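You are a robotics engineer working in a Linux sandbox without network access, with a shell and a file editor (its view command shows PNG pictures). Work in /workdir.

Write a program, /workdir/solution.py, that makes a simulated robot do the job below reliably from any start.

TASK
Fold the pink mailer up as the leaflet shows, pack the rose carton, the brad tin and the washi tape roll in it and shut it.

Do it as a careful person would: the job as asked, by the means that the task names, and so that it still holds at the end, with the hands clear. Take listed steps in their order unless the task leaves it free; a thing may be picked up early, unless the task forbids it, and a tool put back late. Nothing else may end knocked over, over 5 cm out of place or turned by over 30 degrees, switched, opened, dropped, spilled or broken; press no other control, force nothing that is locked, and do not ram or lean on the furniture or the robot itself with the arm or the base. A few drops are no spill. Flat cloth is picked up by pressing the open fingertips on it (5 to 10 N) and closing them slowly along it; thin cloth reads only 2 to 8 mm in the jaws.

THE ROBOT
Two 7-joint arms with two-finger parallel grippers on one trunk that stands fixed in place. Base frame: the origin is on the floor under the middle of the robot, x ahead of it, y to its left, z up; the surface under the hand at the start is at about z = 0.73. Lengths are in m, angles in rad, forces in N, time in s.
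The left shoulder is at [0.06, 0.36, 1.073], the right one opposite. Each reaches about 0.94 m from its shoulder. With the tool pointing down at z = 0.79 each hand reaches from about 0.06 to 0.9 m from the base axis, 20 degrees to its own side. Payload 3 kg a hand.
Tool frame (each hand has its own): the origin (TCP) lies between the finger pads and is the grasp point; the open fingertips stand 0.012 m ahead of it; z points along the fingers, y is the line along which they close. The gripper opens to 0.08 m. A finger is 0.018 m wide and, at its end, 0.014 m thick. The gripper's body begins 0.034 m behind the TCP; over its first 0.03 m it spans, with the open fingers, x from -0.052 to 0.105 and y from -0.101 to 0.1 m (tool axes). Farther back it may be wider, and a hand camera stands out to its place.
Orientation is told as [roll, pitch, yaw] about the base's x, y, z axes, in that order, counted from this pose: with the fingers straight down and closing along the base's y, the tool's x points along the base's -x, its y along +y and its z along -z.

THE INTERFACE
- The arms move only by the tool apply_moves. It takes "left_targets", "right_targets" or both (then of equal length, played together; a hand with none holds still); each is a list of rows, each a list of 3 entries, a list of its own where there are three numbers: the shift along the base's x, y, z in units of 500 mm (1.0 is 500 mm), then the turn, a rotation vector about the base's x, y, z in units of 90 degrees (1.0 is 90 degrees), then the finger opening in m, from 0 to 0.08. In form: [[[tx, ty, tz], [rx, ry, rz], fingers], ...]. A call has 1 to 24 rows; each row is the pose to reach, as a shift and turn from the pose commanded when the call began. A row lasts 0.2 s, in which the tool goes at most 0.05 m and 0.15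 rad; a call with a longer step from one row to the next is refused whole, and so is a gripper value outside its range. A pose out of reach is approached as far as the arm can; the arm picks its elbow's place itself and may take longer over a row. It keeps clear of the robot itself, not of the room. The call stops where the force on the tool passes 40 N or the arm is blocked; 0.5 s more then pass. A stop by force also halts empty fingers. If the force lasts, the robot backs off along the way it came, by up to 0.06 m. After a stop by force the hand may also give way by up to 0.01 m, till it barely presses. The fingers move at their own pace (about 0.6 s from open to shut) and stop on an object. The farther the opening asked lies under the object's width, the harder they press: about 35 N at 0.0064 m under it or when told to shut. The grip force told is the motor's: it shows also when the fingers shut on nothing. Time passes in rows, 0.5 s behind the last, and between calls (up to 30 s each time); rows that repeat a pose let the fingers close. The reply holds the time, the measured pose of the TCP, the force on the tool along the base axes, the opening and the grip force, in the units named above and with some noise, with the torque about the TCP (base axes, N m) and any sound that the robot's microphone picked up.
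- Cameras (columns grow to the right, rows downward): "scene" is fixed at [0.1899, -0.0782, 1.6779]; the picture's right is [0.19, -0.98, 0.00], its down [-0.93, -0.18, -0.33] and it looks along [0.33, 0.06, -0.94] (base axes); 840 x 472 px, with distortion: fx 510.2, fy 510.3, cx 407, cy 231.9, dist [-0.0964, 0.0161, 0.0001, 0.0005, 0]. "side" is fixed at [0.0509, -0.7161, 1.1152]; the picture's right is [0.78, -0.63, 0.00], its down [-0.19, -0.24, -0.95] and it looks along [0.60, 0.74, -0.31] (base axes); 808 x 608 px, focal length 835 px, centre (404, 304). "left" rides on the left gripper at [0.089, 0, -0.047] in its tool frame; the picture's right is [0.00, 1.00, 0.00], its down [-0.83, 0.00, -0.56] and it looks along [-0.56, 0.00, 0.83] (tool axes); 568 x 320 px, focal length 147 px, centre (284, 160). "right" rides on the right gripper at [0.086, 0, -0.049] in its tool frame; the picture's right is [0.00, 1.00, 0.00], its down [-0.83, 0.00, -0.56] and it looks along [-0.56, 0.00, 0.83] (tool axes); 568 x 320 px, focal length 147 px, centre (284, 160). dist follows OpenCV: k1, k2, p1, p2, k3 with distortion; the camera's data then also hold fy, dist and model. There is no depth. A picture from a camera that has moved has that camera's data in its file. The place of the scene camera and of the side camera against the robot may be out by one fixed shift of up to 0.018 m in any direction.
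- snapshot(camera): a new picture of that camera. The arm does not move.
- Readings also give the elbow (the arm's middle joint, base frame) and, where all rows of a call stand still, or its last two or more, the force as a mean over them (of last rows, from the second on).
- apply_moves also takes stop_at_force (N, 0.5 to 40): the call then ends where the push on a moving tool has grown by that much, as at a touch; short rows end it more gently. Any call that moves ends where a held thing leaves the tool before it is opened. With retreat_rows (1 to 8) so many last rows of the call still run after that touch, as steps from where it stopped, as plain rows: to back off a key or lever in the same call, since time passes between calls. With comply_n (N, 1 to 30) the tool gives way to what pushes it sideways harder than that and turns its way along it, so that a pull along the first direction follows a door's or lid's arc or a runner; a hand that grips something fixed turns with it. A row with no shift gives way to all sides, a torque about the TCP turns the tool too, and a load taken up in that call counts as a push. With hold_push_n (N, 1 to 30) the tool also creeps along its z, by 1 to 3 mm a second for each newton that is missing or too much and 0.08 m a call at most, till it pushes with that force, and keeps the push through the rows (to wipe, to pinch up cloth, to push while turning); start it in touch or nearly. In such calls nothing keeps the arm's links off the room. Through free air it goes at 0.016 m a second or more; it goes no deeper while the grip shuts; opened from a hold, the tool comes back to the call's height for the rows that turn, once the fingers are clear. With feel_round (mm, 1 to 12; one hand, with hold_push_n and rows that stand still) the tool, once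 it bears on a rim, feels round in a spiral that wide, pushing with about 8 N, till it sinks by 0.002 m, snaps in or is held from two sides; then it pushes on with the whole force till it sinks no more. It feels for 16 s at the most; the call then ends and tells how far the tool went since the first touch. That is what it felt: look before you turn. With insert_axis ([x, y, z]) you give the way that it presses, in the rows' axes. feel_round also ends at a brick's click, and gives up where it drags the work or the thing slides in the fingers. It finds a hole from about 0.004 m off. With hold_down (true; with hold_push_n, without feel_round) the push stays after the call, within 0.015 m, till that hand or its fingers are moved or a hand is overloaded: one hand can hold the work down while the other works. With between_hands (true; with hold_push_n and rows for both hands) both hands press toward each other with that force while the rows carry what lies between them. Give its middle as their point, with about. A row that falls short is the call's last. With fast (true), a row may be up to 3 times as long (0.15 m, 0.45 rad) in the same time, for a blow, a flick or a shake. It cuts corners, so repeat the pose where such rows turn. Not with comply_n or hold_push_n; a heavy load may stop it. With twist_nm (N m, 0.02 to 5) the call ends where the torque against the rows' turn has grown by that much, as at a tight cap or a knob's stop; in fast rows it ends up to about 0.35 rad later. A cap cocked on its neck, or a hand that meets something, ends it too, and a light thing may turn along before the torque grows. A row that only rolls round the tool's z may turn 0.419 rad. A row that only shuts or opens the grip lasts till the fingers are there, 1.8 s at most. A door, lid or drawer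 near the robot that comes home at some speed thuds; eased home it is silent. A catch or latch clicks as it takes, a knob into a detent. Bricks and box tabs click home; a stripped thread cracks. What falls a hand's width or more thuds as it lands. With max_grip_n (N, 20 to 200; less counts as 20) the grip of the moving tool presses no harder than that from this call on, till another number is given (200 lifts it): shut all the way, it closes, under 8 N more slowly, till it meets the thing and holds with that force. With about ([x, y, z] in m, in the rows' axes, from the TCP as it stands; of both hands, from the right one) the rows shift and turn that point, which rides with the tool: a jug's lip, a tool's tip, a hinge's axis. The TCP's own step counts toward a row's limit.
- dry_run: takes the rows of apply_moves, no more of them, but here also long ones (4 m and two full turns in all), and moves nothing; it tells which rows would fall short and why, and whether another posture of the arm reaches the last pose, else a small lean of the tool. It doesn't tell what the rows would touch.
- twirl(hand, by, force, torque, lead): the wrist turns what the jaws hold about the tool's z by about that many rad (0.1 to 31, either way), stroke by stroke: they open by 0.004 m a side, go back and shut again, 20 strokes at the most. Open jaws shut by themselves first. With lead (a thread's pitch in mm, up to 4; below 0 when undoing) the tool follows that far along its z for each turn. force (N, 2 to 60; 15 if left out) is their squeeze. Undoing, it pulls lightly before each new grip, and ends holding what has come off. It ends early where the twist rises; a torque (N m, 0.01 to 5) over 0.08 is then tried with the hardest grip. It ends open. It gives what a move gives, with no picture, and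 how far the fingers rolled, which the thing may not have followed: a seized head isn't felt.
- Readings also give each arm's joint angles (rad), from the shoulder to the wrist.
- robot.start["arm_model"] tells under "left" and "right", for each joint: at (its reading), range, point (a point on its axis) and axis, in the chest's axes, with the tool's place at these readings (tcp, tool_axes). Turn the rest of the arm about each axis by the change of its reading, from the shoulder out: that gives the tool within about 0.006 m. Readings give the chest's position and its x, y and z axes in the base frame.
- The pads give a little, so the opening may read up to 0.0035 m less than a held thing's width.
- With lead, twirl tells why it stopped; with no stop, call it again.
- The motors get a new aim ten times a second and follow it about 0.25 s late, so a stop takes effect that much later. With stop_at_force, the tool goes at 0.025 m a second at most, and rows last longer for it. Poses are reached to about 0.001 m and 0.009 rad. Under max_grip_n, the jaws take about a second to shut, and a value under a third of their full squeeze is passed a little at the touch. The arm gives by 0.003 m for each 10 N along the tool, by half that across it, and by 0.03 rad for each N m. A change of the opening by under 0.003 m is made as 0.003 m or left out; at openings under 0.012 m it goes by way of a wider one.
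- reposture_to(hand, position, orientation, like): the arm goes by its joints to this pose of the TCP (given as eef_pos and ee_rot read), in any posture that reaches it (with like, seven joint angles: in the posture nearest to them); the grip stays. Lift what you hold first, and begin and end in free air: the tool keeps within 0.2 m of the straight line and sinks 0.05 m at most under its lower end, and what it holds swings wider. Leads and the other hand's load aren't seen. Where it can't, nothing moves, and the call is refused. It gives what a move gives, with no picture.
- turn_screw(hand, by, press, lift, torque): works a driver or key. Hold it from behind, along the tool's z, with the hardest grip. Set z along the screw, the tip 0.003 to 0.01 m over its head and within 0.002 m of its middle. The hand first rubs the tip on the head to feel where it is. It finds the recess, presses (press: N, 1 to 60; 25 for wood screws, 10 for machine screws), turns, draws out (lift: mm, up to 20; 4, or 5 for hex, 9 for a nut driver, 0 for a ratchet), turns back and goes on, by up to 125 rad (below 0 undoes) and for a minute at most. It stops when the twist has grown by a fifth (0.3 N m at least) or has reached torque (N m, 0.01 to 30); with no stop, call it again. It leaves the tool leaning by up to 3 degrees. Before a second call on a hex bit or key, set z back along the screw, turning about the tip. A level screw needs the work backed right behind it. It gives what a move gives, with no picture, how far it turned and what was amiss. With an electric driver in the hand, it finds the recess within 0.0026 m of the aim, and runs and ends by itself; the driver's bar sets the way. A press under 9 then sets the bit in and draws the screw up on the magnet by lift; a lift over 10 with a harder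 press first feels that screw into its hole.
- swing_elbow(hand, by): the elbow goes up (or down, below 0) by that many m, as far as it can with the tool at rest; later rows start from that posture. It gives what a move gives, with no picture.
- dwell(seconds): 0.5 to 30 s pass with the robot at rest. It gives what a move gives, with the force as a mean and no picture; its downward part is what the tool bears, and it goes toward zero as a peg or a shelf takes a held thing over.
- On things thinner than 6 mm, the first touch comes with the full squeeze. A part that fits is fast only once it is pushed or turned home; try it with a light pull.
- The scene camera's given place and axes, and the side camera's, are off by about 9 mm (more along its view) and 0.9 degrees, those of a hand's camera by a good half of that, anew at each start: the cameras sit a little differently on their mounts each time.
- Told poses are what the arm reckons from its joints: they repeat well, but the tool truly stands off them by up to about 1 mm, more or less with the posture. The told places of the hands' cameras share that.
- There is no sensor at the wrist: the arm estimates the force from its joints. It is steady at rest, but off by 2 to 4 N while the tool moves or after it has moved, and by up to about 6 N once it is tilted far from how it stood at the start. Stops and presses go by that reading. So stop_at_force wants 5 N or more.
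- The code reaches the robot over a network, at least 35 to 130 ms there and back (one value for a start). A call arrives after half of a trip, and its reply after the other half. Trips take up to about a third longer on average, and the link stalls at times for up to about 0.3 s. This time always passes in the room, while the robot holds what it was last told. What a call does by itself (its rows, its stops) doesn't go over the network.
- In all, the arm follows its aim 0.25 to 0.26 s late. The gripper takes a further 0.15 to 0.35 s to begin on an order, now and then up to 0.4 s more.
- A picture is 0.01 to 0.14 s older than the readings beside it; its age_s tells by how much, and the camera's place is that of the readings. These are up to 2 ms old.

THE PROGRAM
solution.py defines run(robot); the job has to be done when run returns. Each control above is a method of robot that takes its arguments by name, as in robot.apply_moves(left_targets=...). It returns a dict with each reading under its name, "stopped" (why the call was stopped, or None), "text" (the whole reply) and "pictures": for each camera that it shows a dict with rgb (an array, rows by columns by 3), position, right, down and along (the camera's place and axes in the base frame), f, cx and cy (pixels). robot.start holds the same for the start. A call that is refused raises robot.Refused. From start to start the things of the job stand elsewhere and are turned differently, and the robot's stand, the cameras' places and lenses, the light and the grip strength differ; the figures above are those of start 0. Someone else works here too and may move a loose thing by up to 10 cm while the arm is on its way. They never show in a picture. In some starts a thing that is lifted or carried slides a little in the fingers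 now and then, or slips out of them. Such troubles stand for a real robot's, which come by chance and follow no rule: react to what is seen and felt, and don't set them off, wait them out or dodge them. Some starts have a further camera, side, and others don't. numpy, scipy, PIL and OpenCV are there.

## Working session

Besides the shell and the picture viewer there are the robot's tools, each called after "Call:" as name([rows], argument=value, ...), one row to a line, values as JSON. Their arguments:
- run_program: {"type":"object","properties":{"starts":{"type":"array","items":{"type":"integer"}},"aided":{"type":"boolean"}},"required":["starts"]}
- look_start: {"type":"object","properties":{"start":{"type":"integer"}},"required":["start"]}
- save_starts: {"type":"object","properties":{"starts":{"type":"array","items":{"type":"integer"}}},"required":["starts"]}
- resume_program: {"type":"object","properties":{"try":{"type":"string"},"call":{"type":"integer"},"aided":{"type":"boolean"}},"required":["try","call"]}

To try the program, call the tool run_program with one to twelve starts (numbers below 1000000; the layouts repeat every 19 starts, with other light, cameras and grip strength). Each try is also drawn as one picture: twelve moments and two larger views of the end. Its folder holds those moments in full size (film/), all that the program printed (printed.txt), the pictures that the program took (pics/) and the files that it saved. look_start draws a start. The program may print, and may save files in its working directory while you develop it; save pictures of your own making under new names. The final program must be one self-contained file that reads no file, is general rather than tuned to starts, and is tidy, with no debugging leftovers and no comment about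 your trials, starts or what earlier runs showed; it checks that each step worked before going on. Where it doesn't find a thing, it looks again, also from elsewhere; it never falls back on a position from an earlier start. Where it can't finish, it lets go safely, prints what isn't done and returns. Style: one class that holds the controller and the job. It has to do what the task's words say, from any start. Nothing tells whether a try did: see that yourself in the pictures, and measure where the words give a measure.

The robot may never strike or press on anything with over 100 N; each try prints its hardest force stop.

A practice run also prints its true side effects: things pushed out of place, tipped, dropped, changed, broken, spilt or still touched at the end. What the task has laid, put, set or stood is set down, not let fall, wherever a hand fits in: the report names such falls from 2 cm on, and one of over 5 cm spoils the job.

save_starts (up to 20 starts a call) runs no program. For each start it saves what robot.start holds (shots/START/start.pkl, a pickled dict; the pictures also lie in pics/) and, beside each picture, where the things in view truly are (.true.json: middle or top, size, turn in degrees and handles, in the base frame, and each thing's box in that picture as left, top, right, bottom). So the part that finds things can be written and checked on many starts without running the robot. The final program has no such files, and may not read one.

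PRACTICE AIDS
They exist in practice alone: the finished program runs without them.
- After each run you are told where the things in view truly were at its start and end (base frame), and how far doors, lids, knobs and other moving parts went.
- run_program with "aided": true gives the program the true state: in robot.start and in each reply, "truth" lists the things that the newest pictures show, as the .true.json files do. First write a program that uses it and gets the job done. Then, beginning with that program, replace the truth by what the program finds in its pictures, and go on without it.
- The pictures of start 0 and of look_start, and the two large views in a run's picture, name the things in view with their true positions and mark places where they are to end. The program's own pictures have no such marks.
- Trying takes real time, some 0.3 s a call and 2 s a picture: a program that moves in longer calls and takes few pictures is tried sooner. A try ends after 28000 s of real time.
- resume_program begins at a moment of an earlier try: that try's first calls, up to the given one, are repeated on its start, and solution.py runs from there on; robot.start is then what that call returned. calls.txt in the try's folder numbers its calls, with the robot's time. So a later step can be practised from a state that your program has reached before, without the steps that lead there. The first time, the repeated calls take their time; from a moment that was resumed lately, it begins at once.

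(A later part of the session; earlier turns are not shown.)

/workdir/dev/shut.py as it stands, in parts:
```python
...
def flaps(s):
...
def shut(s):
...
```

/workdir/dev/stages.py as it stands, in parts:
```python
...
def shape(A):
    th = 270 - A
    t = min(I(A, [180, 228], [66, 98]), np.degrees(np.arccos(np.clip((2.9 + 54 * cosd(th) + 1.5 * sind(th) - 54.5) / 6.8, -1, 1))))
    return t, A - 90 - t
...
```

```bash
cd /workdir; cat dev/kin.py; cat dev/t8.py; cat dev/mk.sh; cat dev/model.py | head -80; cat dev/rect.py
```

```text
import numpy as np, pickle
from scipy.spatial.transform import Rotation as Rot
R0 = np.diag([-1., 1., -1.])
def rod(a, t):
    K = np.array([[0, -a[2], a[1]], [a[2], 0, -a[0]], [-a[1], a[0], 0]]); return np.eye(3) + np.sin(t) * K + (1 - np.cos(t)) * K @ K
def rx(a): return rod((1, 0, 0), np.radians(a))
def ry(a): return rod((0, 1, 0), np.radians(a))
def rz(a): return rod((0, 0, 1), np.radians(a))
class Arm:
    def __init__(s, m, chest=(0, 0, 1.0731)):
        s.at = np.array(m['at']); s.lim = np.array(m['range']); s.pt = np.array(m['point']) + chest; s.ax = np.array(m['axis']); s.ax /= np.linalg.norm(s.ax, axis=1)[:, None]
        s.tcp = np.array(m['tcp']) + chest; s.R = Rot.from_matrix(np.array(m['tool_axes']).T).as_matrix()
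    def fk(s, q):
        R = np.eye(3); t = np.zeros(3); P = []; A = []
        for i in range(7):
            P.append(R @ s.pt[i] + t); A.append(R @ s.ax[i]); Q = rod(s.ax[i], q[i] - s.at[i]); t = t + R @ (s.pt[i] - Q @ s.pt[i]); R = R @ Q
        return R @ s.tcp + t, R @ s.R, np.array(P), np.array(A)
    def ik(s, p, R, q, it=30, lock3=None):
        q = q.copy()
        for _ in range(it):
            c, Q, P, A = s.fk(q); e = np.r_[p - c, .3 * Rot.from_matrix(R @ Q.T).as_rotvec()]
            if np.linalg.norm(e) < 2e-4: break
            J = np.vstack([np.cross(A, c - P).T, .3 * A.T])
            if lock3 is not None: J[:, 2] = 0; q[2] = lock3
            d = J.T @ np.linalg.solve(J @ J.T + 1e-4 * np.eye(6), e); q += d * min(1, .4 / np.abs(d).max())
        return q, np.linalg.norm(e)
    def follow(s, q, p1, R1, n=8, **kw):
        p0, Q0, _, _ = s.fk(q); w = Rot.from_matrix(R1 @ Q0.T).as_rotvec()
        for k in range(1, n + 1): q, e = s.ik(p0 + (p1 - p0) * k / n, Rot.from_rotvec(w * k / n).as_matrix() @ Q0, q, **kw)
        return q, e
st = pickle.load(open('/workdir/shots/0/start.pkl', 'rb'))
ARM = {h: Arm(st['arm_model'][h]) for h in ('left', 'right')}
SH = {'left': np.array([.06, .36, 1.073]), 'right': np.array([.06, -.36, 1.073])}
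def swivel(h, q):
    c, R, P, A = ARM[h].fk(q); u = P[5] - SH[h]; u /= np.linalg.norm(u); up = np.array([0, 0, 1.]) - u * u[2]; up /= np.linalg.norm(up)
    out = np.cross(up, u) * (1 if h == 'left' else -1); e = P[3] - SH[h]
    return np.degrees(np.arctan2(e @ out, e @ up))
def solve(h, p, R, sw, q=None):
    """IK with the elbow swung out by sw degrees"""
    a = ARM[h]
    if q is None:
        q = np.array([.1, .4, -.0, 2.2, 0, .6, 0.]); c, Q, _, _ = a.fk(q); w = Rot.from_matrix(R @ Q.T).as_rotvec()
        s0 = swivel(h, q)
        for k in range(1, 9): q, e = solve(h, c + (p - c) * k / 8, Rot.from_rotvec(w * k / 8).as_matrix() @ Q, s0 + (sw - s0) * min(1, k / 4), q)
        q[6] = (q[6] + 3.93) % (2 * np.pi) - 3.93
        return q, e
    q = q.copy()
    for _ in range(25):
        c, Q, P, A = a.fk(q); s0 = swivel(h, q); e = np.r_[p - c, .3 * Rot.from_matrix(R @ Q.T).as_rotvec(), .003 * (sw - s0)]
        if np.linalg.norm(e) < 3e-4: break
        J = np.vstack([np.cross(A, c - P).T, .3 * A.T, [.003 * (swivel(h, q + 1e-4 * np.eye(7)[i]) - s0) / 1e-4 if i < 4 else 0 for i in range(7)]])
        d = J.T @ np.linalg.solve(J @ J.T + 1e-4 * np.eye(7), e); q += d * min(1, .3 / np.abs(d).max())
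    return q, np.linalg.norm(e)
def margin(h, q): return np.minimum(q - ARM[h].lim[:, 0], ARM[h].lim[:, 1] - q)
def segd(a, b, c, d):
    t = np.linspace(0, 1, 12)[:, None]; P = a + (b - a) * t; u = d - c; s = np.clip((P - c) @ u / (u @ u + 1e-12), 0, 1)[:, None]; return np.linalg.norm(P - c - s * u, axis=1).min()
def caps(h, q):
    c, R, P, A = ARM[h].fk(np.array(q)); sg = -1 if h == 'left' else 1; W = P[5]; n = A[5] * sg; f = A[4] * sg; z = R[:, 2]; J = c - .208 * z
    return [(W + .085 * n, W + .06 * n - .22 * f, .05), (W, W + .04 * n, .055), (J - .02 * z, J + .07 * z, .05), (W, J, .05), (W - .22 * f, P[3], .065)]
def armgap(ql, qr): return min(segd(a, b, c, d) - r - s for a, b, r in caps('left', ql) for c, d, s in caps('right', qr))
import sys; sys.path.insert(0,'/workdir/dev')
import model; from model import gaps, report
src=''.join(l for l in open('/workdir/dev/kin.py') if not l.startswith(('st = ','ARM = ')))+open('/workdir/dev/lib.py').read()+open('/workdir/dev/geo.py').read()+open('/workdir/dev/stages.py').read()+open('/workdir/dev/shut.py').read()
exec(src); ARM.update({h: Arm(m) for h, m in pickle.load(open('/workdir/shots/0/start.pkl', 'rb'))['arm_model'].items()})
BOX={'back':90,'front':90,'outerR':90,'topR':90,'innerR':90,'outerL':90,'topL':90,'innerL':90,'fearR':90,'bearR':90,'fearL':90,'bearL':90}
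class S: pass
def mk(x,y,yaw): s=S(); s.B=rz(yaw); s.c=V(x,y,.73); s.P=lambda *p: s.c+s.B@V(*p)/1000; return s
def mirror(k): return MX@k[0],MX@k[1]@MY,k[2]
#!/bin/bash
cd /workdir; (grep -v '^st = pickle\|^ARM = ' dev/kin.py; cat dev/lib.py dev/geo.py dev/stages.py dev/shut.py dev/$1.py) > solution.py
import numpy as np, cv2, sys
sys.path.insert(0, '/workdir/dev')
from kin import rod, rx, ry, rz, R0
def V(*a): return np.array(a, float)
def mir(P, sx=1, sy=1): return [(x * sx, y * sy) for x, y in P]
EAR = [(80, 53.5), (125, 54), (125, 87.5), (102, 102.5), (80, 102.5)]
WING = [(72, 108), (85, 112), (97, 120), (107, 132), (114, 150), (114, 182), (72, 198)]
PAN = {'base': (None, None, None, [(-83.2, -51.5), (83.2, -51.5), (83.2, 51.5), (-83.2, 51.5)]),
       'front': ('base', (0, -51.5), (0, -1), [(-80, -51.5), (-80, -104), (80, -104), (80, -51.5)]),
       'back': ('base', (0, 51.5), (0, 1), [(-80, 51.5), (-80, 104.4), (80, 104.4), (80, 51.5)]),
       'lid': ('back', (0, 104.4), (0, 1), [(-72, 104.4), (-72, 204), (72, 204), (72, 104.4)]),
       'tuck': ('lid', (0, 204), (0, 1), [(-69, 204), (-69, 232), (-63, 245), (-50, 250), (50, 250), (63, 245), (69, 232), (69, 204)])}
for n, g in (('L', -1), ('R', 1)):
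    PAN['fear' + n] = ('front', (80 * g, 0), (g, 0), mir(EAR, g, -1)); PAN['bear' + n] = ('back', (80 * g, 0), (g, 0), mir(EAR, g))
    PAN['wing' + n] = ('lid', (72 * g, 0), (g, 0), mir(WING, g))
    PAN['outer' + n] = ('base', (83.2 * g, 0), (g, 0), mir([(83.2, -50), (136.2, -50), (136.2, 50), (83.2, 50)], g))
    PAN['top' + n] = ('outer' + n, (136.2 * g, 0), (g, 0), mir([(136.2, -49), (143, -48), (143, 48), (136.2, 49)], g))
    PAN['inner' + n] = ('top' + n, (143 * g, 0), (g, 0), mir([(143, -47.5), (194, -45.5), (194, -8), (197, -8), (197, 8), (194, 8), (194, 45.5), (143, 47.5)], g))
def frames(A):
    F = {}
    for n, (par, o, d, _) in PAN.items():
        if par is None: F[n] = (np.eye(3), np.zeros(3)); continue
        Q = rod(np.cross(V(*d, 0), V(0, 0, 1)), np.radians(A.get(n, 0))); p = V(*o, 1.5); R, t = F[par]; F[n] = (R @ Q, t + R @ (p - Q @ p))
    return F
def samples(poly, d=3.):
    P = np.array(poly, float); out = []
    for a, b in zip(P, np.roll(P, -1, 0)): n = int(np.linalg.norm(b - a) / 1.5) + 1; out += [a + (b - a) * k / n for k in range(n)]
    c = P.astype(np.float32)
    out += [(x, y) for x in np.arange(P[:, 0].min(), P[:, 0].max(), d) for y in np.arange(P[:, 1].min(), P[:, 1].max(), d) if cv2.pointPolygonTest(c, (float(x), float(y)), False) > 0]
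    return np.c_[np.array(out), np.full(len(out), 1.5)]
SAM = {n: samples(p[3]) for n, p in PAN.items()}
def cloud(A): return {n: SAM[n] @ R.T + t for n, (R, t) in frames(A).items()}
def parts(o):
    """boxes in the tool frame, mm"""
    P = {'body': ((-20, -101, -54), (20, 101, -34)), 'body2': ((-32, -103, -100), (32, 103, -50)), 'block': ((-56, -20, -108), (-30, 20, -56)),
         'cam': ((78, -18, -75), (112, 18, -39)), 'brk': ((30, -12, -90), (85, 12, -56)), 'wrist': ((-45, -45, -260), (45, 45, -100))}
    for n, g in (('+', 1), ('-', -1)):
        for k, (t, z0, z1, w) in enumerate(((14, -6, 12, 9), (20, -16, -6, 9.5), (26, -34, -16, 10.5))):
            y = sorted((g * o / 2, g * (o / 2 + t))); P['f' + n + str(k)] = ((-w, y[0], z0), (w, y[1], z1))
    return {n: (V(*a), V(*b)) for n, (a, b) in P.items()}
def sdf(P, a, b): q = np.abs(P - (a + b) / 2) - (b - a) / 2; return np.linalg.norm(np.maximum(q, 0), axis=1) + np.minimum(q.max(1), 0)
def corners(a, b, n=2): g = [np.linspace(a[i], b[i], n) for i in range(3)]; return np.stack(np.meshgrid(*g), -1).reshape(-1, 3)
def gaps(p, R, o, A, others=()):
    out = {}; C = cloud(A) if isinstance(A, dict) and 'base' not in A else A; H = parts(o)
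    for n, P in C.items():
        Q = (P - p) @ R
        for m, (a, b) in H.items(): k = (m[:2] if m[0] == 'f' else m, n); out[k] = min(out.get(k, 1e9), sdf(Q, a, b).min() - 1.5)
    for m, (a, b) in H.items():
        k = (m[:2] if m[0] == 'f' else m, 'table'); out[k] = min(out.get(k, 1e9), (corners(a, b) @ R.T + p)[:, 2].min())
    for p2, R2, o2 in others:
        Q = (np.vstack([corners(a, b, 8) for a, b in parts(o2).values()]) @ R2.T + p2 - p) @ R
        for m, (a, b) in H.items(): k = (m[:2] if m[0] == 'f' else m, 'hand'); out[k] = min(out.get(k, 1e9), sdf(Q, a, b).min())
    return out
def report(g, lim=8): return ' '.join('%s/%s %.0f' % (*k, v) for k, v in sorted(g.items(), key=lambda kv: kv[1]) if v < lim)
def draw(items, fn, sc=1.3):
    """items: list of (A, [(p,R,o)...]); three views each"""
    rows = []
    for A, hands in items:
        row = []
        for ax in ((0, 1), (0, 2), (1, 2)):
            im = np.full((int(300 * sc), int(400 * sc), 3), 255, np.uint8); c = V(200, 150 if ax == (0, 1) else 280)
            px = lambda P: np.round((P[:, ax] * [1, -1] + c) * sc).astype(np.int32)
            for n, (R, t) in frames(A).items(): P = np.c_[np.array(PAN[n][3]), np.full(len(PAN[n][3]), 1.5)] @ R.T + t; cv2.polylines(im, [px(P)], True, (80, 80, 220), 1, cv2.LINE_AA)
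            for p, R, o in hands:
                for m, (a, b) in parts(o).items(): cv2.polylines(im, [cv2.convexHull(px(corners(a, b) @ R.T + p))], True, (0, 0, 0) if m[0] == 'f' else (150, 150, 150), 1, cv2.LINE_AA)
            row.append(im)
        rows.append(np.hstack(row))
    cv2.imwrite(fn, np.vstack(rows))
import cv2, numpy as np, json, sys
def load(f):
    c=json.load(open(f[:-4]+'.json')); c['rgb']=cv2.imread(f); return c
def project(c,P):
    d=np.asarray(P)-np.array(c['position']); z=d@np.array(c['along']); x=d@np.array(c['right'])/z; y=d@np.array(c['down'])/z
    if 'dist' in c:
        k1,k2,p1,p2,k3=c['dist']; r=x*x+y*y; g=1+k1*r+k2*r*r+k3*r**3
        x,y=x*g+2*p1*x*y+p2*(r+2*x*x), y*g+p1*(r+2*y*y)+2*p2*x*y
    return np.stack([c['cx']+c['f']*x,c['cy']+c.get('fy',c['f'])*y],-1)
def rect(c,cen,yaw,x0,x1,y0,y1,s,z=.733):
    X,Y=np.meshgrid(np.arange(x0,x1,1/s),np.arange(y1,y0,-1/s)); a=np.radians(yaw)
    P=np.stack([cen[0]+(X*np.cos(a)-Y*np.sin(a))/1000,cen[1]+(X*np.sin(a)+Y*np.cos(a))/1000,np.full_like(X,z)],-1)
    uv=(project(c,P)-.5).astype(np.float32)
    return cv2.remap(c['rgb'],uv[...,0],uv[...,1],cv2.INTER_CUBIC)
```

Call:
resume_program(try="034_start13", call=411, aided=true)

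```text
start 13: the program ran to its end; ended at 624 s after 108 calls; force stops 10, the hardest at 90 N; side effects: none; picture: runs/042_start13/film.png
truly, at the start (base frame, m): pink mailer middle [0.475, -0.059, 0.731], turned -173.0 degrees; rose carton middle [0.489, 0.405, 0.746], turned -5.0 degrees; pink mailer inside top [0.476, -0.063, 0.733], turned -173.0 degrees; brad tin middle [0.471, 0.317, 0.746], turned -11.0 degrees; washi tape roll middle [0.454, 0.229, 0.746], turned -11.0 degrees; small project board middle [0.471, 0.317, 0.733], turned -11.0 degrees; pink mailer right outer wall middle [0.366, -0.072, 0.731], turned to -0.0 degrees (shut 90.0, open 0.0); pink mailer right front ear middle [0.365, 0.005, 0.731], turned to -0.0 degrees (shut 90.0, open 0.0); pink mailer right wall top middle [0.336, -0.076, 0.731], turned to -0.0 degrees (shut 90.0, open 0.0); pink mailer front wall middle [0.466, 0.018, 0.731], turned to 0.0 degrees (shut 90.0, open 0.0); pink mailer right back ear middle [0.383, -0.147, 0.731], turned to 0.0 degrees (shut 90.0, open 0.0); pink mailer right inner wall middle [0.307, -0.079, 0.731], turned to -0.0 degrees (shut 90.0, open 0.0); pink mailer back wall middle [0.484, -0.137, 0.731], turned to -0.0 degrees (shut 90.0, open 0.0); pink mailer left outer wall middle [0.584, -0.046, 0.731], turned to -0.0 degrees (shut 90.0, open 0.0); pink mailer left front ear middle [0.568, 0.029, 0.731], turned to -0.0 degrees (shut 90.0, open 0.0); pink mailer right lid wing middle [0.403, -0.224, 0.731], turned to 0.0 degrees (shut 90.0, open 0.0)
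truly, at the end (base frame, m): pink mailer middle [0.454, -0.048, 0.732], turned -115.0 degrees; rose carton middle [0.496, -0.009, 0.744], turned -25.0 degrees; brad tin middle [0.474, -0.046, 0.743], turned -37.0 degrees; washi tape roll middle [0.45, 0.01, 0.743], turned -37.0 degrees; pink mailer tuck flap middle [0.447, -0.044, 0.866], turned to 93.5 degrees (shut 90.0, open 0.0); pink mailer left lid wing middle [0.496, 0.007, 0.824], turned to 103.5 degrees (shut 90.0, open 0.0); pink mailer left wall top middle [0.488, 0.025, 0.784], turned to 95.0 degrees (shut 90.0, open 0.0); pink mailer lid middle [0.484, -0.061, 0.83], turned to 24.4 degrees (shut 90.0, open 0.0); pink mailer right lid wing middle [0.439, -0.116, 0.824], turned to 102.0 degrees (shut 90.0, open 0.0); pink mailer left outer wall middle [0.489, 0.028, 0.758], turned to 89.5 degrees (shut 90.0, open 0.0); pink mailer left inner wall middle [0.486, 0.022, 0.758], turned to 84.2 degrees (shut 90.0, open 0.0); pink mailer right wall top middle [0.42, -0.12, 0.785], turned to 89.4 degrees (shut 90.0, open 0.0); pink mailer front wall middle [0.407, -0.026, 0.758], turned to 89.5 degrees (shut 90.0, open 0.0); pink mailer right inner wall middle [0.422, -0.117, 0.759], turned to 89.8 degrees (shut 90.0, open 0.0); pink mailer right front ear middle [0.394, -0.108, 0.757], turned to 89.4 degrees (shut 90.0, open 0.0); pink mailer right outer wall middle [0.419, -0.123, 0.758], turned to 89.5 degrees (shut 90.0, open 0.0)
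truly, parts that move: pink mailer right outer wall turns from 90 (shut) to 0 (open) degrees: -0 at the start, -0 to 89.5 on the way, 89.5 at the end; pink mailer right front ear turns from 90 (shut) to 0 (open) degrees: -0 at the start, -0 to 89.4 on the way, 89.4 at the end; pink mailer right wall top turns from 90 (shut) to 0 (open) degrees: -0 at the start, -0 to 89.6 on the way, 89.4 at the end; pink mailer front wall turns from 90 (shut) to 0 (open) degrees: 0 at the start, 0 to 89.5 on the way, 89.5 at the end; pink mailer right back ear turns from 90 (shut) to 0 (open) degrees: 0 at the start, 0 to 89.4 on the way, 89.4 at the end; pink mailer right inner wall turns from 90 (shut) to 0 (open) degrees: -0 at the start, -0 to 89.8 on the way, 89.8 at the end; pink mailer back wall turns from 90 (shut) to 0 (open) degrees: -0 at the start, -0 to 91.4 on the way, 89 at the end; pink mailer left outer wall turns from 90 (shut) to 0 (open) degrees: -0 at the start, -0 to 89.7 on the way, 89.5 at the end
-0.  5.  4.] [ 1. -0.  8.] 0.8336
68 t=607 {'lid': 50.4, 'tuck flap': 117.3, 'left lid wing': 172.0, 'right lid wing': 102.3} [0.473, -0.046, 0.731] -98.0 0
     [1. 2. 3.] [ 2. -1. 21.] 0.8206
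   STOP stopped in row 10 (right hand): the force on the tool passed its limit at 46 N (the readings are from after the stop); the commanded pose is now the measured one
86 t=610 {'lid': 51.7, 'tuck flap': 115.1, 'left lid wing': 172.0, 'right lid wing': 102.2} [0.459, -0.044, 0.731] -105.0 0
     [-2. -0. -2.] [6. 0. 8.] 0.8316
   STOP stopped in row 1 (right hand): the force on the tool passed its limit at 60 N (the readings are from after the stop); the commanded pose is now the measured one
0 [-2. -2.  2.] False
   STOP stopped in row 1 (right hand): the force on the tool passed its limit at 55 N (the readings are from after the stop); the commanded pose is now the measured one
2 [-4. -2.  1.] False
   STOP stopped in row 1 (right hand): the held thing left the tool; the commanded pose is now the measured one
4 [-6. -2. -2.] False
   STOP stopped in row 1 (right hand): the force on the tool passed its limit at 90 N (the readings are from after the stop); the commanded pose is now the measured one
6 [-3. -2. -1.] False
   STOP stopped in row 1 (right hand): the force on the tool passed its limit at 64 N (the readings are from after the stop); the commanded pose is now the measured one
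8 [-7. -2.  1.] False
   STOP stopped in row 1 (right hand): the force on the tool passed its limit at 66 N (the readings are from after the stop); the commanded pose is now the measured one
10 [-6. -2.  0.] False
   STOP stopped in row 1 (right hand): the force on the tool passed its limit at 50 N (the readings are from after the stop); the commanded pose is now the measured one
12 [-6. -2.  2.] False
   STOP stopped in row 2 (right hand): the force on the tool passed its limit at 51 N (the readings are from after the stop); the commanded pose is now the measured one
14 [-5. -2. -0.] False
pressed t=618 {'lid': 54.5, 'tuck flap': 117.1, 'left lid wing': 172.0, 'right lid wing': 102.1} [0.455, -0.042, 0.732] -107.0 0
     [ 0.  2. -2.] [ 2. -2.  8.] 0.8291
   STOP stopped in row 7 (right hand): the force on the tool passed its limit at 44 N (the readings are from after the stop); the commanded pose is now the measured one
end t=624 {'lid': 24.4, 'tuck flap': 93.5, 'left lid wing': 103.5, 'right lid wing': 102.0} [0.454, -0.048, 0.732] -115.0 0
     [ 0. -0. -1.] [-0. -1.  0.] 0.917
```

```bash
cd /workdir; cat runs/042_start13/printed.txt | cut -c1-220; ls runs/042_start13/pics | tr '\n' ' '
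```

```text
post left [-0.73  0.99  0.98  2.01  0.6   0.81 -1.62] [-0.73  0.99  0.98  2.01  0.6   0.81 -1.62] err 0.0002  t=500
held t=506 {'lid': -15.8, 'tuck flap': 1.2, 'left lid wing': -1.0, 'right lid wing': -0.0} [0.494, -0.062, 0.732] -89.0 0
     [ 2.  1. -1.] [-1. -1. -1.] 0.0029 0.03
post right [-0.52  0.83  1.23  1.71 -0.62  1.39 -0.7 ] [-0.5   0.8   1.2   1.71 -0.58  1.38 -0.72] err 0.0010  t=509
tuck creased t=520 {'lid': -27.5, 'tuck flap': 31.3, 'left lid wing': 0.0, 'right lid wing': -0.0} [0.493, -0.061, 0.732] -90.0 0
     [-1.  2. -1.] [-1.  0. -0.] 0.0029 0.0247
edge t=522 {'lid': -16.2, 'tuck flap': 31.3, 'left lid wing': -0.4, 'right lid wing': -0.0} [0.493, -0.062, 0.732] -89.0 0
     [ 2.  2. -1.] [ 1. -0. -1.] 0.0029 0.0499
tuck 92 t=525 {'lid': -16.2, 'tuck flap': 92.6, 'left lid wing': -0.6, 'right lid wing': -0.0} [0.494, -0.062, 0.732] -89.0 0
     [ 4.  2. -3.] [-2.  0.  2.] 0.0029 0.0502
tuck flat t=529 {'lid': -15.9, 'tuck flap': 172.0, 'left lid wing': 1.1, 'right lid wing': -0.0} [0.492, -0.06, 0.732] -91.0 0
     [ 2.  3. -1.] [-2.  0.  7.] 0.0029 0.0065
tuck rest t=531 {'lid': -16.2, 'tuck flap': 93.7, 'left lid wing': 0.5, 'right lid wing': -0.0} [0.492, -0.061, 0.732] -90.0 0
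     [ 0.  3. -1.] [-0. -0.  0.] 0.0029 0.0564
post right [-0.96  1.    0.97  1.99  0.42  1.02 -1.56] [-0.96  1.    0.96  1.98  0.43  1.03 -1.56] err 0.0004  t=536
wing creased t=548 {'lid': -35.5, 'tuck flap': 93.6, 'left lid wing': -0.5, 'right lid wing': 34.0} [0.494, -0.062, 0.731] -89.0 0
     [ 2.  3. -4.] [0. 1. 1.] 0.0029 0.0247
wing 94 t=553 {'lid': -35.5, 'tuck flap': 93.6, 'left lid wing': -0.3, 'right lid wing': 93.0} [0.494, -0.061, 0.732] -89.0 0
     [ 2.  4. -1.] [-1. -2. -0.] 0.0029 0.0458
wing flat t=557 {'lid': -35.5, 'tuck flap': 93.6, 'left lid wing': 0.5, 'right lid wing': 166.3} [0.492, -0.061, 0.732] -90.0 1
     [ 1.  3. -1.] [ 2. -0.  0.] 0.0029 0.0098
wing creased t=564 {'lid': -34.5, 'tuck flap': 93.5, 'left lid wing': 33.9, 'right lid wing': 166.1} [0.493, -0.061, 0.732] -90.0 0
     [ 0.  1. -1.] [ 2. -0. -0.] 0.0247 0.0106
wing 94 t=570 {'lid': -33.8, 'tuck flap': 93.5, 'left lid wing': 89.7, 'right lid wing': 168.1} [0.494, -0.065, 0.732] -91.0 0
     [ 2.  4. -2.] [ 1. -1. -1.] 0.0458 0.0106
wing flat t=573 {'lid': -34.4, 'tuck flap': 93.5, 'left lid wing': 160.0, 'right lid wing': 169.6} [0.494, -0.073, 0.732] -90.0 0
     [-0.  4. -2.] [ 2. -1. -2.] 0.0103 0.0106
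   STOP stopped in row 15 (right hand): the force on the tool passed its limit at 58 N (the readings are from after the stop); the commanded pose is now the measured one
45 t=577 {'lid': 25.7, 'tuck flap': 93.4, 'left lid wing': 162.1, 'right lid wing': 170.4} [0.484, -0.071, 0.735] -89.0 4
     [3. 1. 1.] [ 1. -0.  0.] 0.0106 0.0106
rest t=581 {'lid': 4.4, 'tuck flap': 93.4, 'left lid wing': 95.0, 'right lid wing': 102.3} [0.483, -0.07, 0.731] -89.0 0
     [-0.  2. -1.] [ 0.  0. -0.] 0.0559 0.0554
post left [-0.81  0.78  1.12  2.42  1.36  0.54  0.39] [-0.8   0.77  1.1   2.42  1.38  0.55  0.38] err 0.0003  t=586
pin 5 t=595 {'lid': 4.1, 'tuck flap': 93.4, 'left lid wing': 95.3, 'right lid wing': 102.3} [0.483, -0.07, 0.731] -89.0 0
     [ 0. -2. 17.] [1. 1. 1.] 0.885
post right [-0.42  0.88  1.14  1.7  -0.37  1.55 -0.72] [-0.4   0.84  1.11  1.7  -0.34  1.54 -0.74] err 0.0006  t=598
52 t=603 {'lid': 38.3, 'tuck flap': 117.1, 'left lid wing': 172.0, 'right lid wing': 102.2} [0.468, -0.047, 0.732] -101.0 0
     [-3.  1.  2.] [ 5. -2.  5.] 0.8347
tucked t=606 {'lid': 38.8, 'tuck flap': 117.3, 'left lid wing': 172.0, 'right lid wing': 102.2} [0.473, -0.046, 0.731] -98.0 0
     [-0.  5.  4.] [ 1. -0.  8.] 0.8336
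68 t=607 {'lid': 50.4, 'tuck flap': 117.3, 'left lid wing': 172.0, 'right lid wing': 102.3} [0.473, -0.046, 0.731] -98.0 0
     [1. 2. 3.] [ 2. -1. 21.] 0.8206
   STOP stopped in row 10 (right hand): the force on the tool passed its limit at 46 N (the readings are from after the stop); the commanded pose is now the measured one
86 t=610 {'lid': 51.7, 'tuck flap': 115.1, 'left lid wing': 172.0, 'right lid wing': 102.2} [0.459, -0.044, 0.731] -105.0 0
     [-2. -0. -2.] [6. 0. 8.] 0.8316
   STOP stopped in row 1 (right hand): the force on the tool passed its limit at 60 N (the readings are from after the stop); the commanded pose is now the measured one
0 [-2. -2.  2.] False
   STOP stopped in row 1 (right hand): the force on the tool passed its limit at 55 N (the readings are from after the stop); the commanded pose is now the measured one
2 [-4. -2.  1.] False
   STOP stopped in row 1 (right hand): the held thing left the tool; the commanded pose is now the measured one
4 [-6. -2. -2.] False
   STOP stopped in row 1 (right hand): the force on the tool passed its limit at 90 N (the readings are from after the stop); the commanded pose is now the measured one
6 [-3. -2. -1.] False
   STOP stopped in row 1 (right hand): the force on the tool passed its limit at 64 N (the readings are from after the stop); the commanded pose is now the measured one
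8 [-7. -2.  1.] False
   STOP stopped in row 1 (right hand): the force on the tool passed its limit at 66 N (the readings are from after the stop); the commanded pose is now the measured one
10 [-6. -2.  0.] False
   STOP stopped in row 1 (right hand): the force on the tool passed its limit at 50 N (the readings are from after the stop); the commanded pose is now the measured one
12 [-6. -2.  2.] False
   STOP stopped in row 2 (right hand): the force on the tool passed its limit at 51 N (the readings are from after the stop); the commanded pose is now the measured one
14 [-5. -2. -0.] False
pressed t=618 {'lid': 54.5, 'tuck flap': 117.1, 'left lid wing': 172.0, 'right lid wing': 102.1} [0.455, -0.042, 0.732] -107.0 0
     [ 0.  2. -2.] [ 2. -2.  8.] 0.8291
   STOP stopped in row 7 (right hand): the force on the tool passed its limit at 44 N (the readings are from after the stop); the commanded pose is now the measured one
end t=624 {'lid': 24.4, 'tuck flap': 93.5, 'left lid wing': 103.5, 'right lid wing': 102.0} [0.454, -0.048, 0.732] -115.0 0
     [ 0. -0. -1.] [-0. -1.  0.] 0.917
468_scene.json 468_scene.png 469_left.json 469_left.png 470_scene.json 470_scene.png 474_left.json 474_left.png 476_scene.json 476_scene.png 482_scene.json 482_scene.png 483_right.json 483_right.png 486_scene.json 486_scene.png 487_right.json 487_right.png 489_scene.json 489_scene.png 491_scene.json 491_scene.png 493_scene.json 493_scene.png 494_right.json 494_right.png 502_scene.json 502_scene.png 503_right.json 503_right.png 506_right.json 506_right.png 508_scene.json 508_scene.png 510_scene.json 510_scene.png 513_scene.json 513_scene.png 514_left.json 514_left.png 517_left.json 517_left.png 519_scene.json 519_scene.png 521_scene.json 521_scene.png 523_scene.json 523_scene.png 526_scene.json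 526_scene.png 527_left.json 527_left.png 528_right.json 528_right.png 530_scene.json 530_scene.png 541_scene.json 541_scene.png 545_right.json 545_right.png 547_scene.json 547_scene.png 548_right.json 548_right.png 549_left.json 549_left.png 551_scene.json 551_scene.png 552_left.json 552_left.png 554_scene.json 554_scene.png 555_left.json 555_left.png 557_scene.json 557_scene.png 558_left.json 558_left.png 567_scene.json 567_scene.png 572_scene.json 572_scene.png 573_left.json 573_left.png 574_right.json 574_right.png 
```

View /workdir/runs/042_start13/film.png

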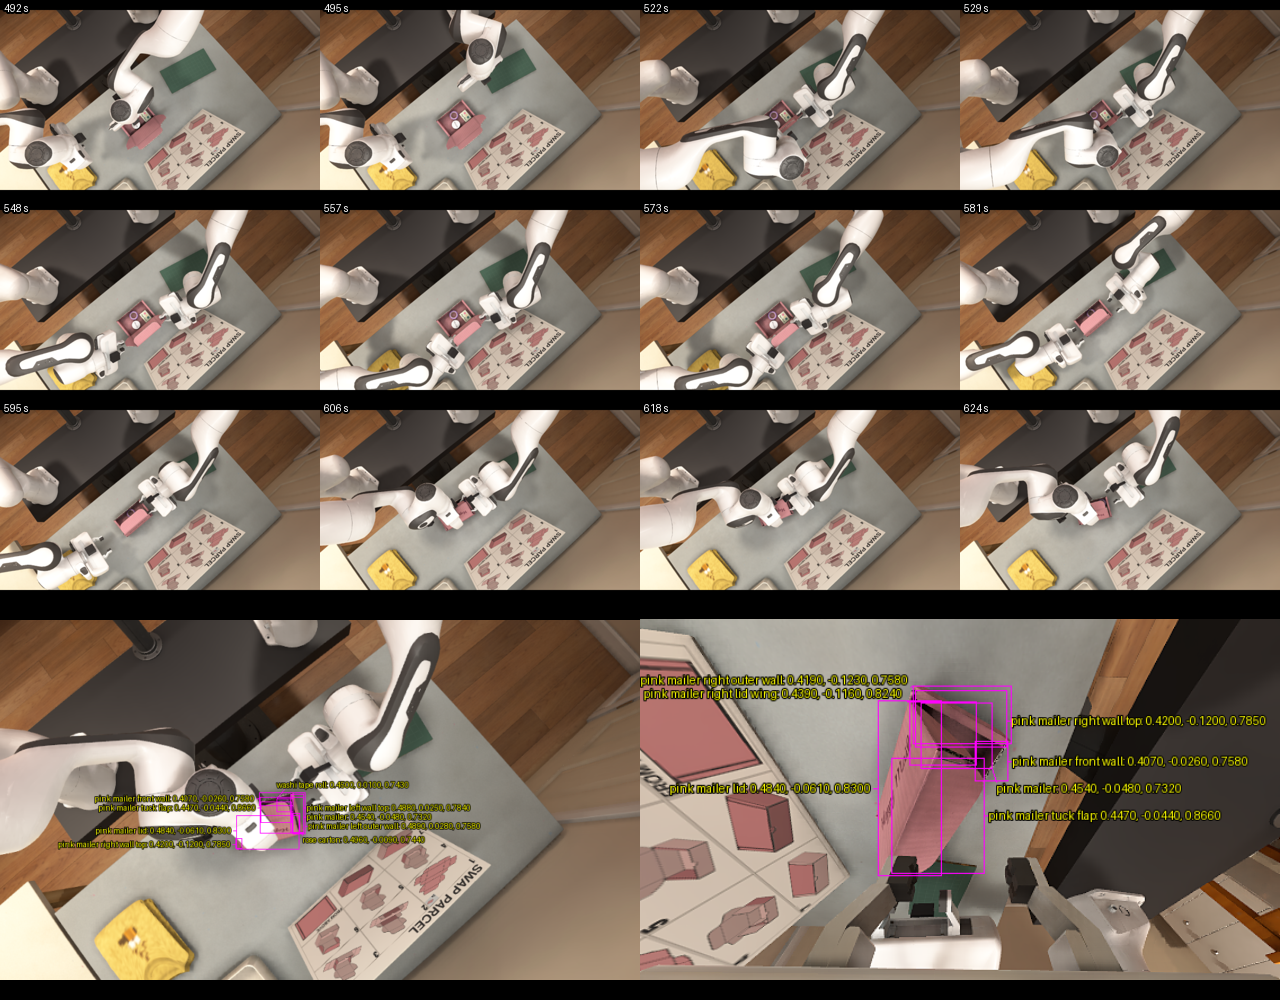

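```bash
cd /workdir
cat > /tmp/m.py <<'E'
import sys,cv2,numpy as np
d=sys.argv[1]; ims=[cv2.imread(f'/workdir/runs/{d}/pics/{n}.png') for n in sys.argv[2:]]
ims=[cv2.resize(i,(760,int(760*i.shape[0]/i.shape[1]))) for i in ims]; h=max(i.shape[0] for i in ims)
ims=[np.vstack([i,np.zeros((h-i.shape[0],760,3),np.uint8)]) for i in ims]
for i,n in zip(ims,sys.argv[2:]): cv2.putText(i,n,(5,20),0,.6,(0,255,255),2)
if len(ims)%2: ims.append(np.zeros_like(ims[0]))
cv2.imwrite('/workdir/v/m.png',np.vstack([np.hstack(ims[k:k+2]) for k in range(0,len(ims),2)]))
E
cp /tmp/m.py dev/m.py; python3 dev/m.py 042_start13 527_left 528_right 545_right 548_right 549_left 555_left; grep -n "" runs/042_start13/calls.txt | sed -n '462,495p' | cut -c1-200
```

```text
462:462 567.5 s snapshot
463:463 570.2 s apply_moves
464:464 570.3 s snapshot
465:465 573.2 s apply_moves
466:466 573.3 s snapshot
467:467 577.0 s apply_moves
468:468 577.1 s snapshot
469:469 578.7 s apply_moves
470:470 581.1 s apply_moves
471:471 581.2 s snapshot
472:472 581.3 s snapshot
473:473 581.4 s snapshot
474:474 582.4 s apply_moves
475:475 582.5 s snapshot
476:476 586.3 s reposture_to
477:477 587.6 s apply_moves
478:478 588.8 s apply_moves
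479:479 590.2 s apply_moves
480:480 591.0 s apply_moves
481:481 591.8 s apply_moves
482:482 592.6 s apply_moves
483:483 593.4 s apply_moves
484:484 594.2 s apply_moves
485:485 595.0 s apply_moves
486:486 595.1 s snapshot
487:487 597.8 s reposture_to
488:488 599.1 s apply_moves
489:489 600.5 s apply_moves
490:490 600.6 s snapshot
491:491 603.2 s apply_moves
492:492 603.3 s snapshot
493:493 603.4 s snapshot
494:494 603.5 s snapshot
495:495 605.5 s apply_moves
```

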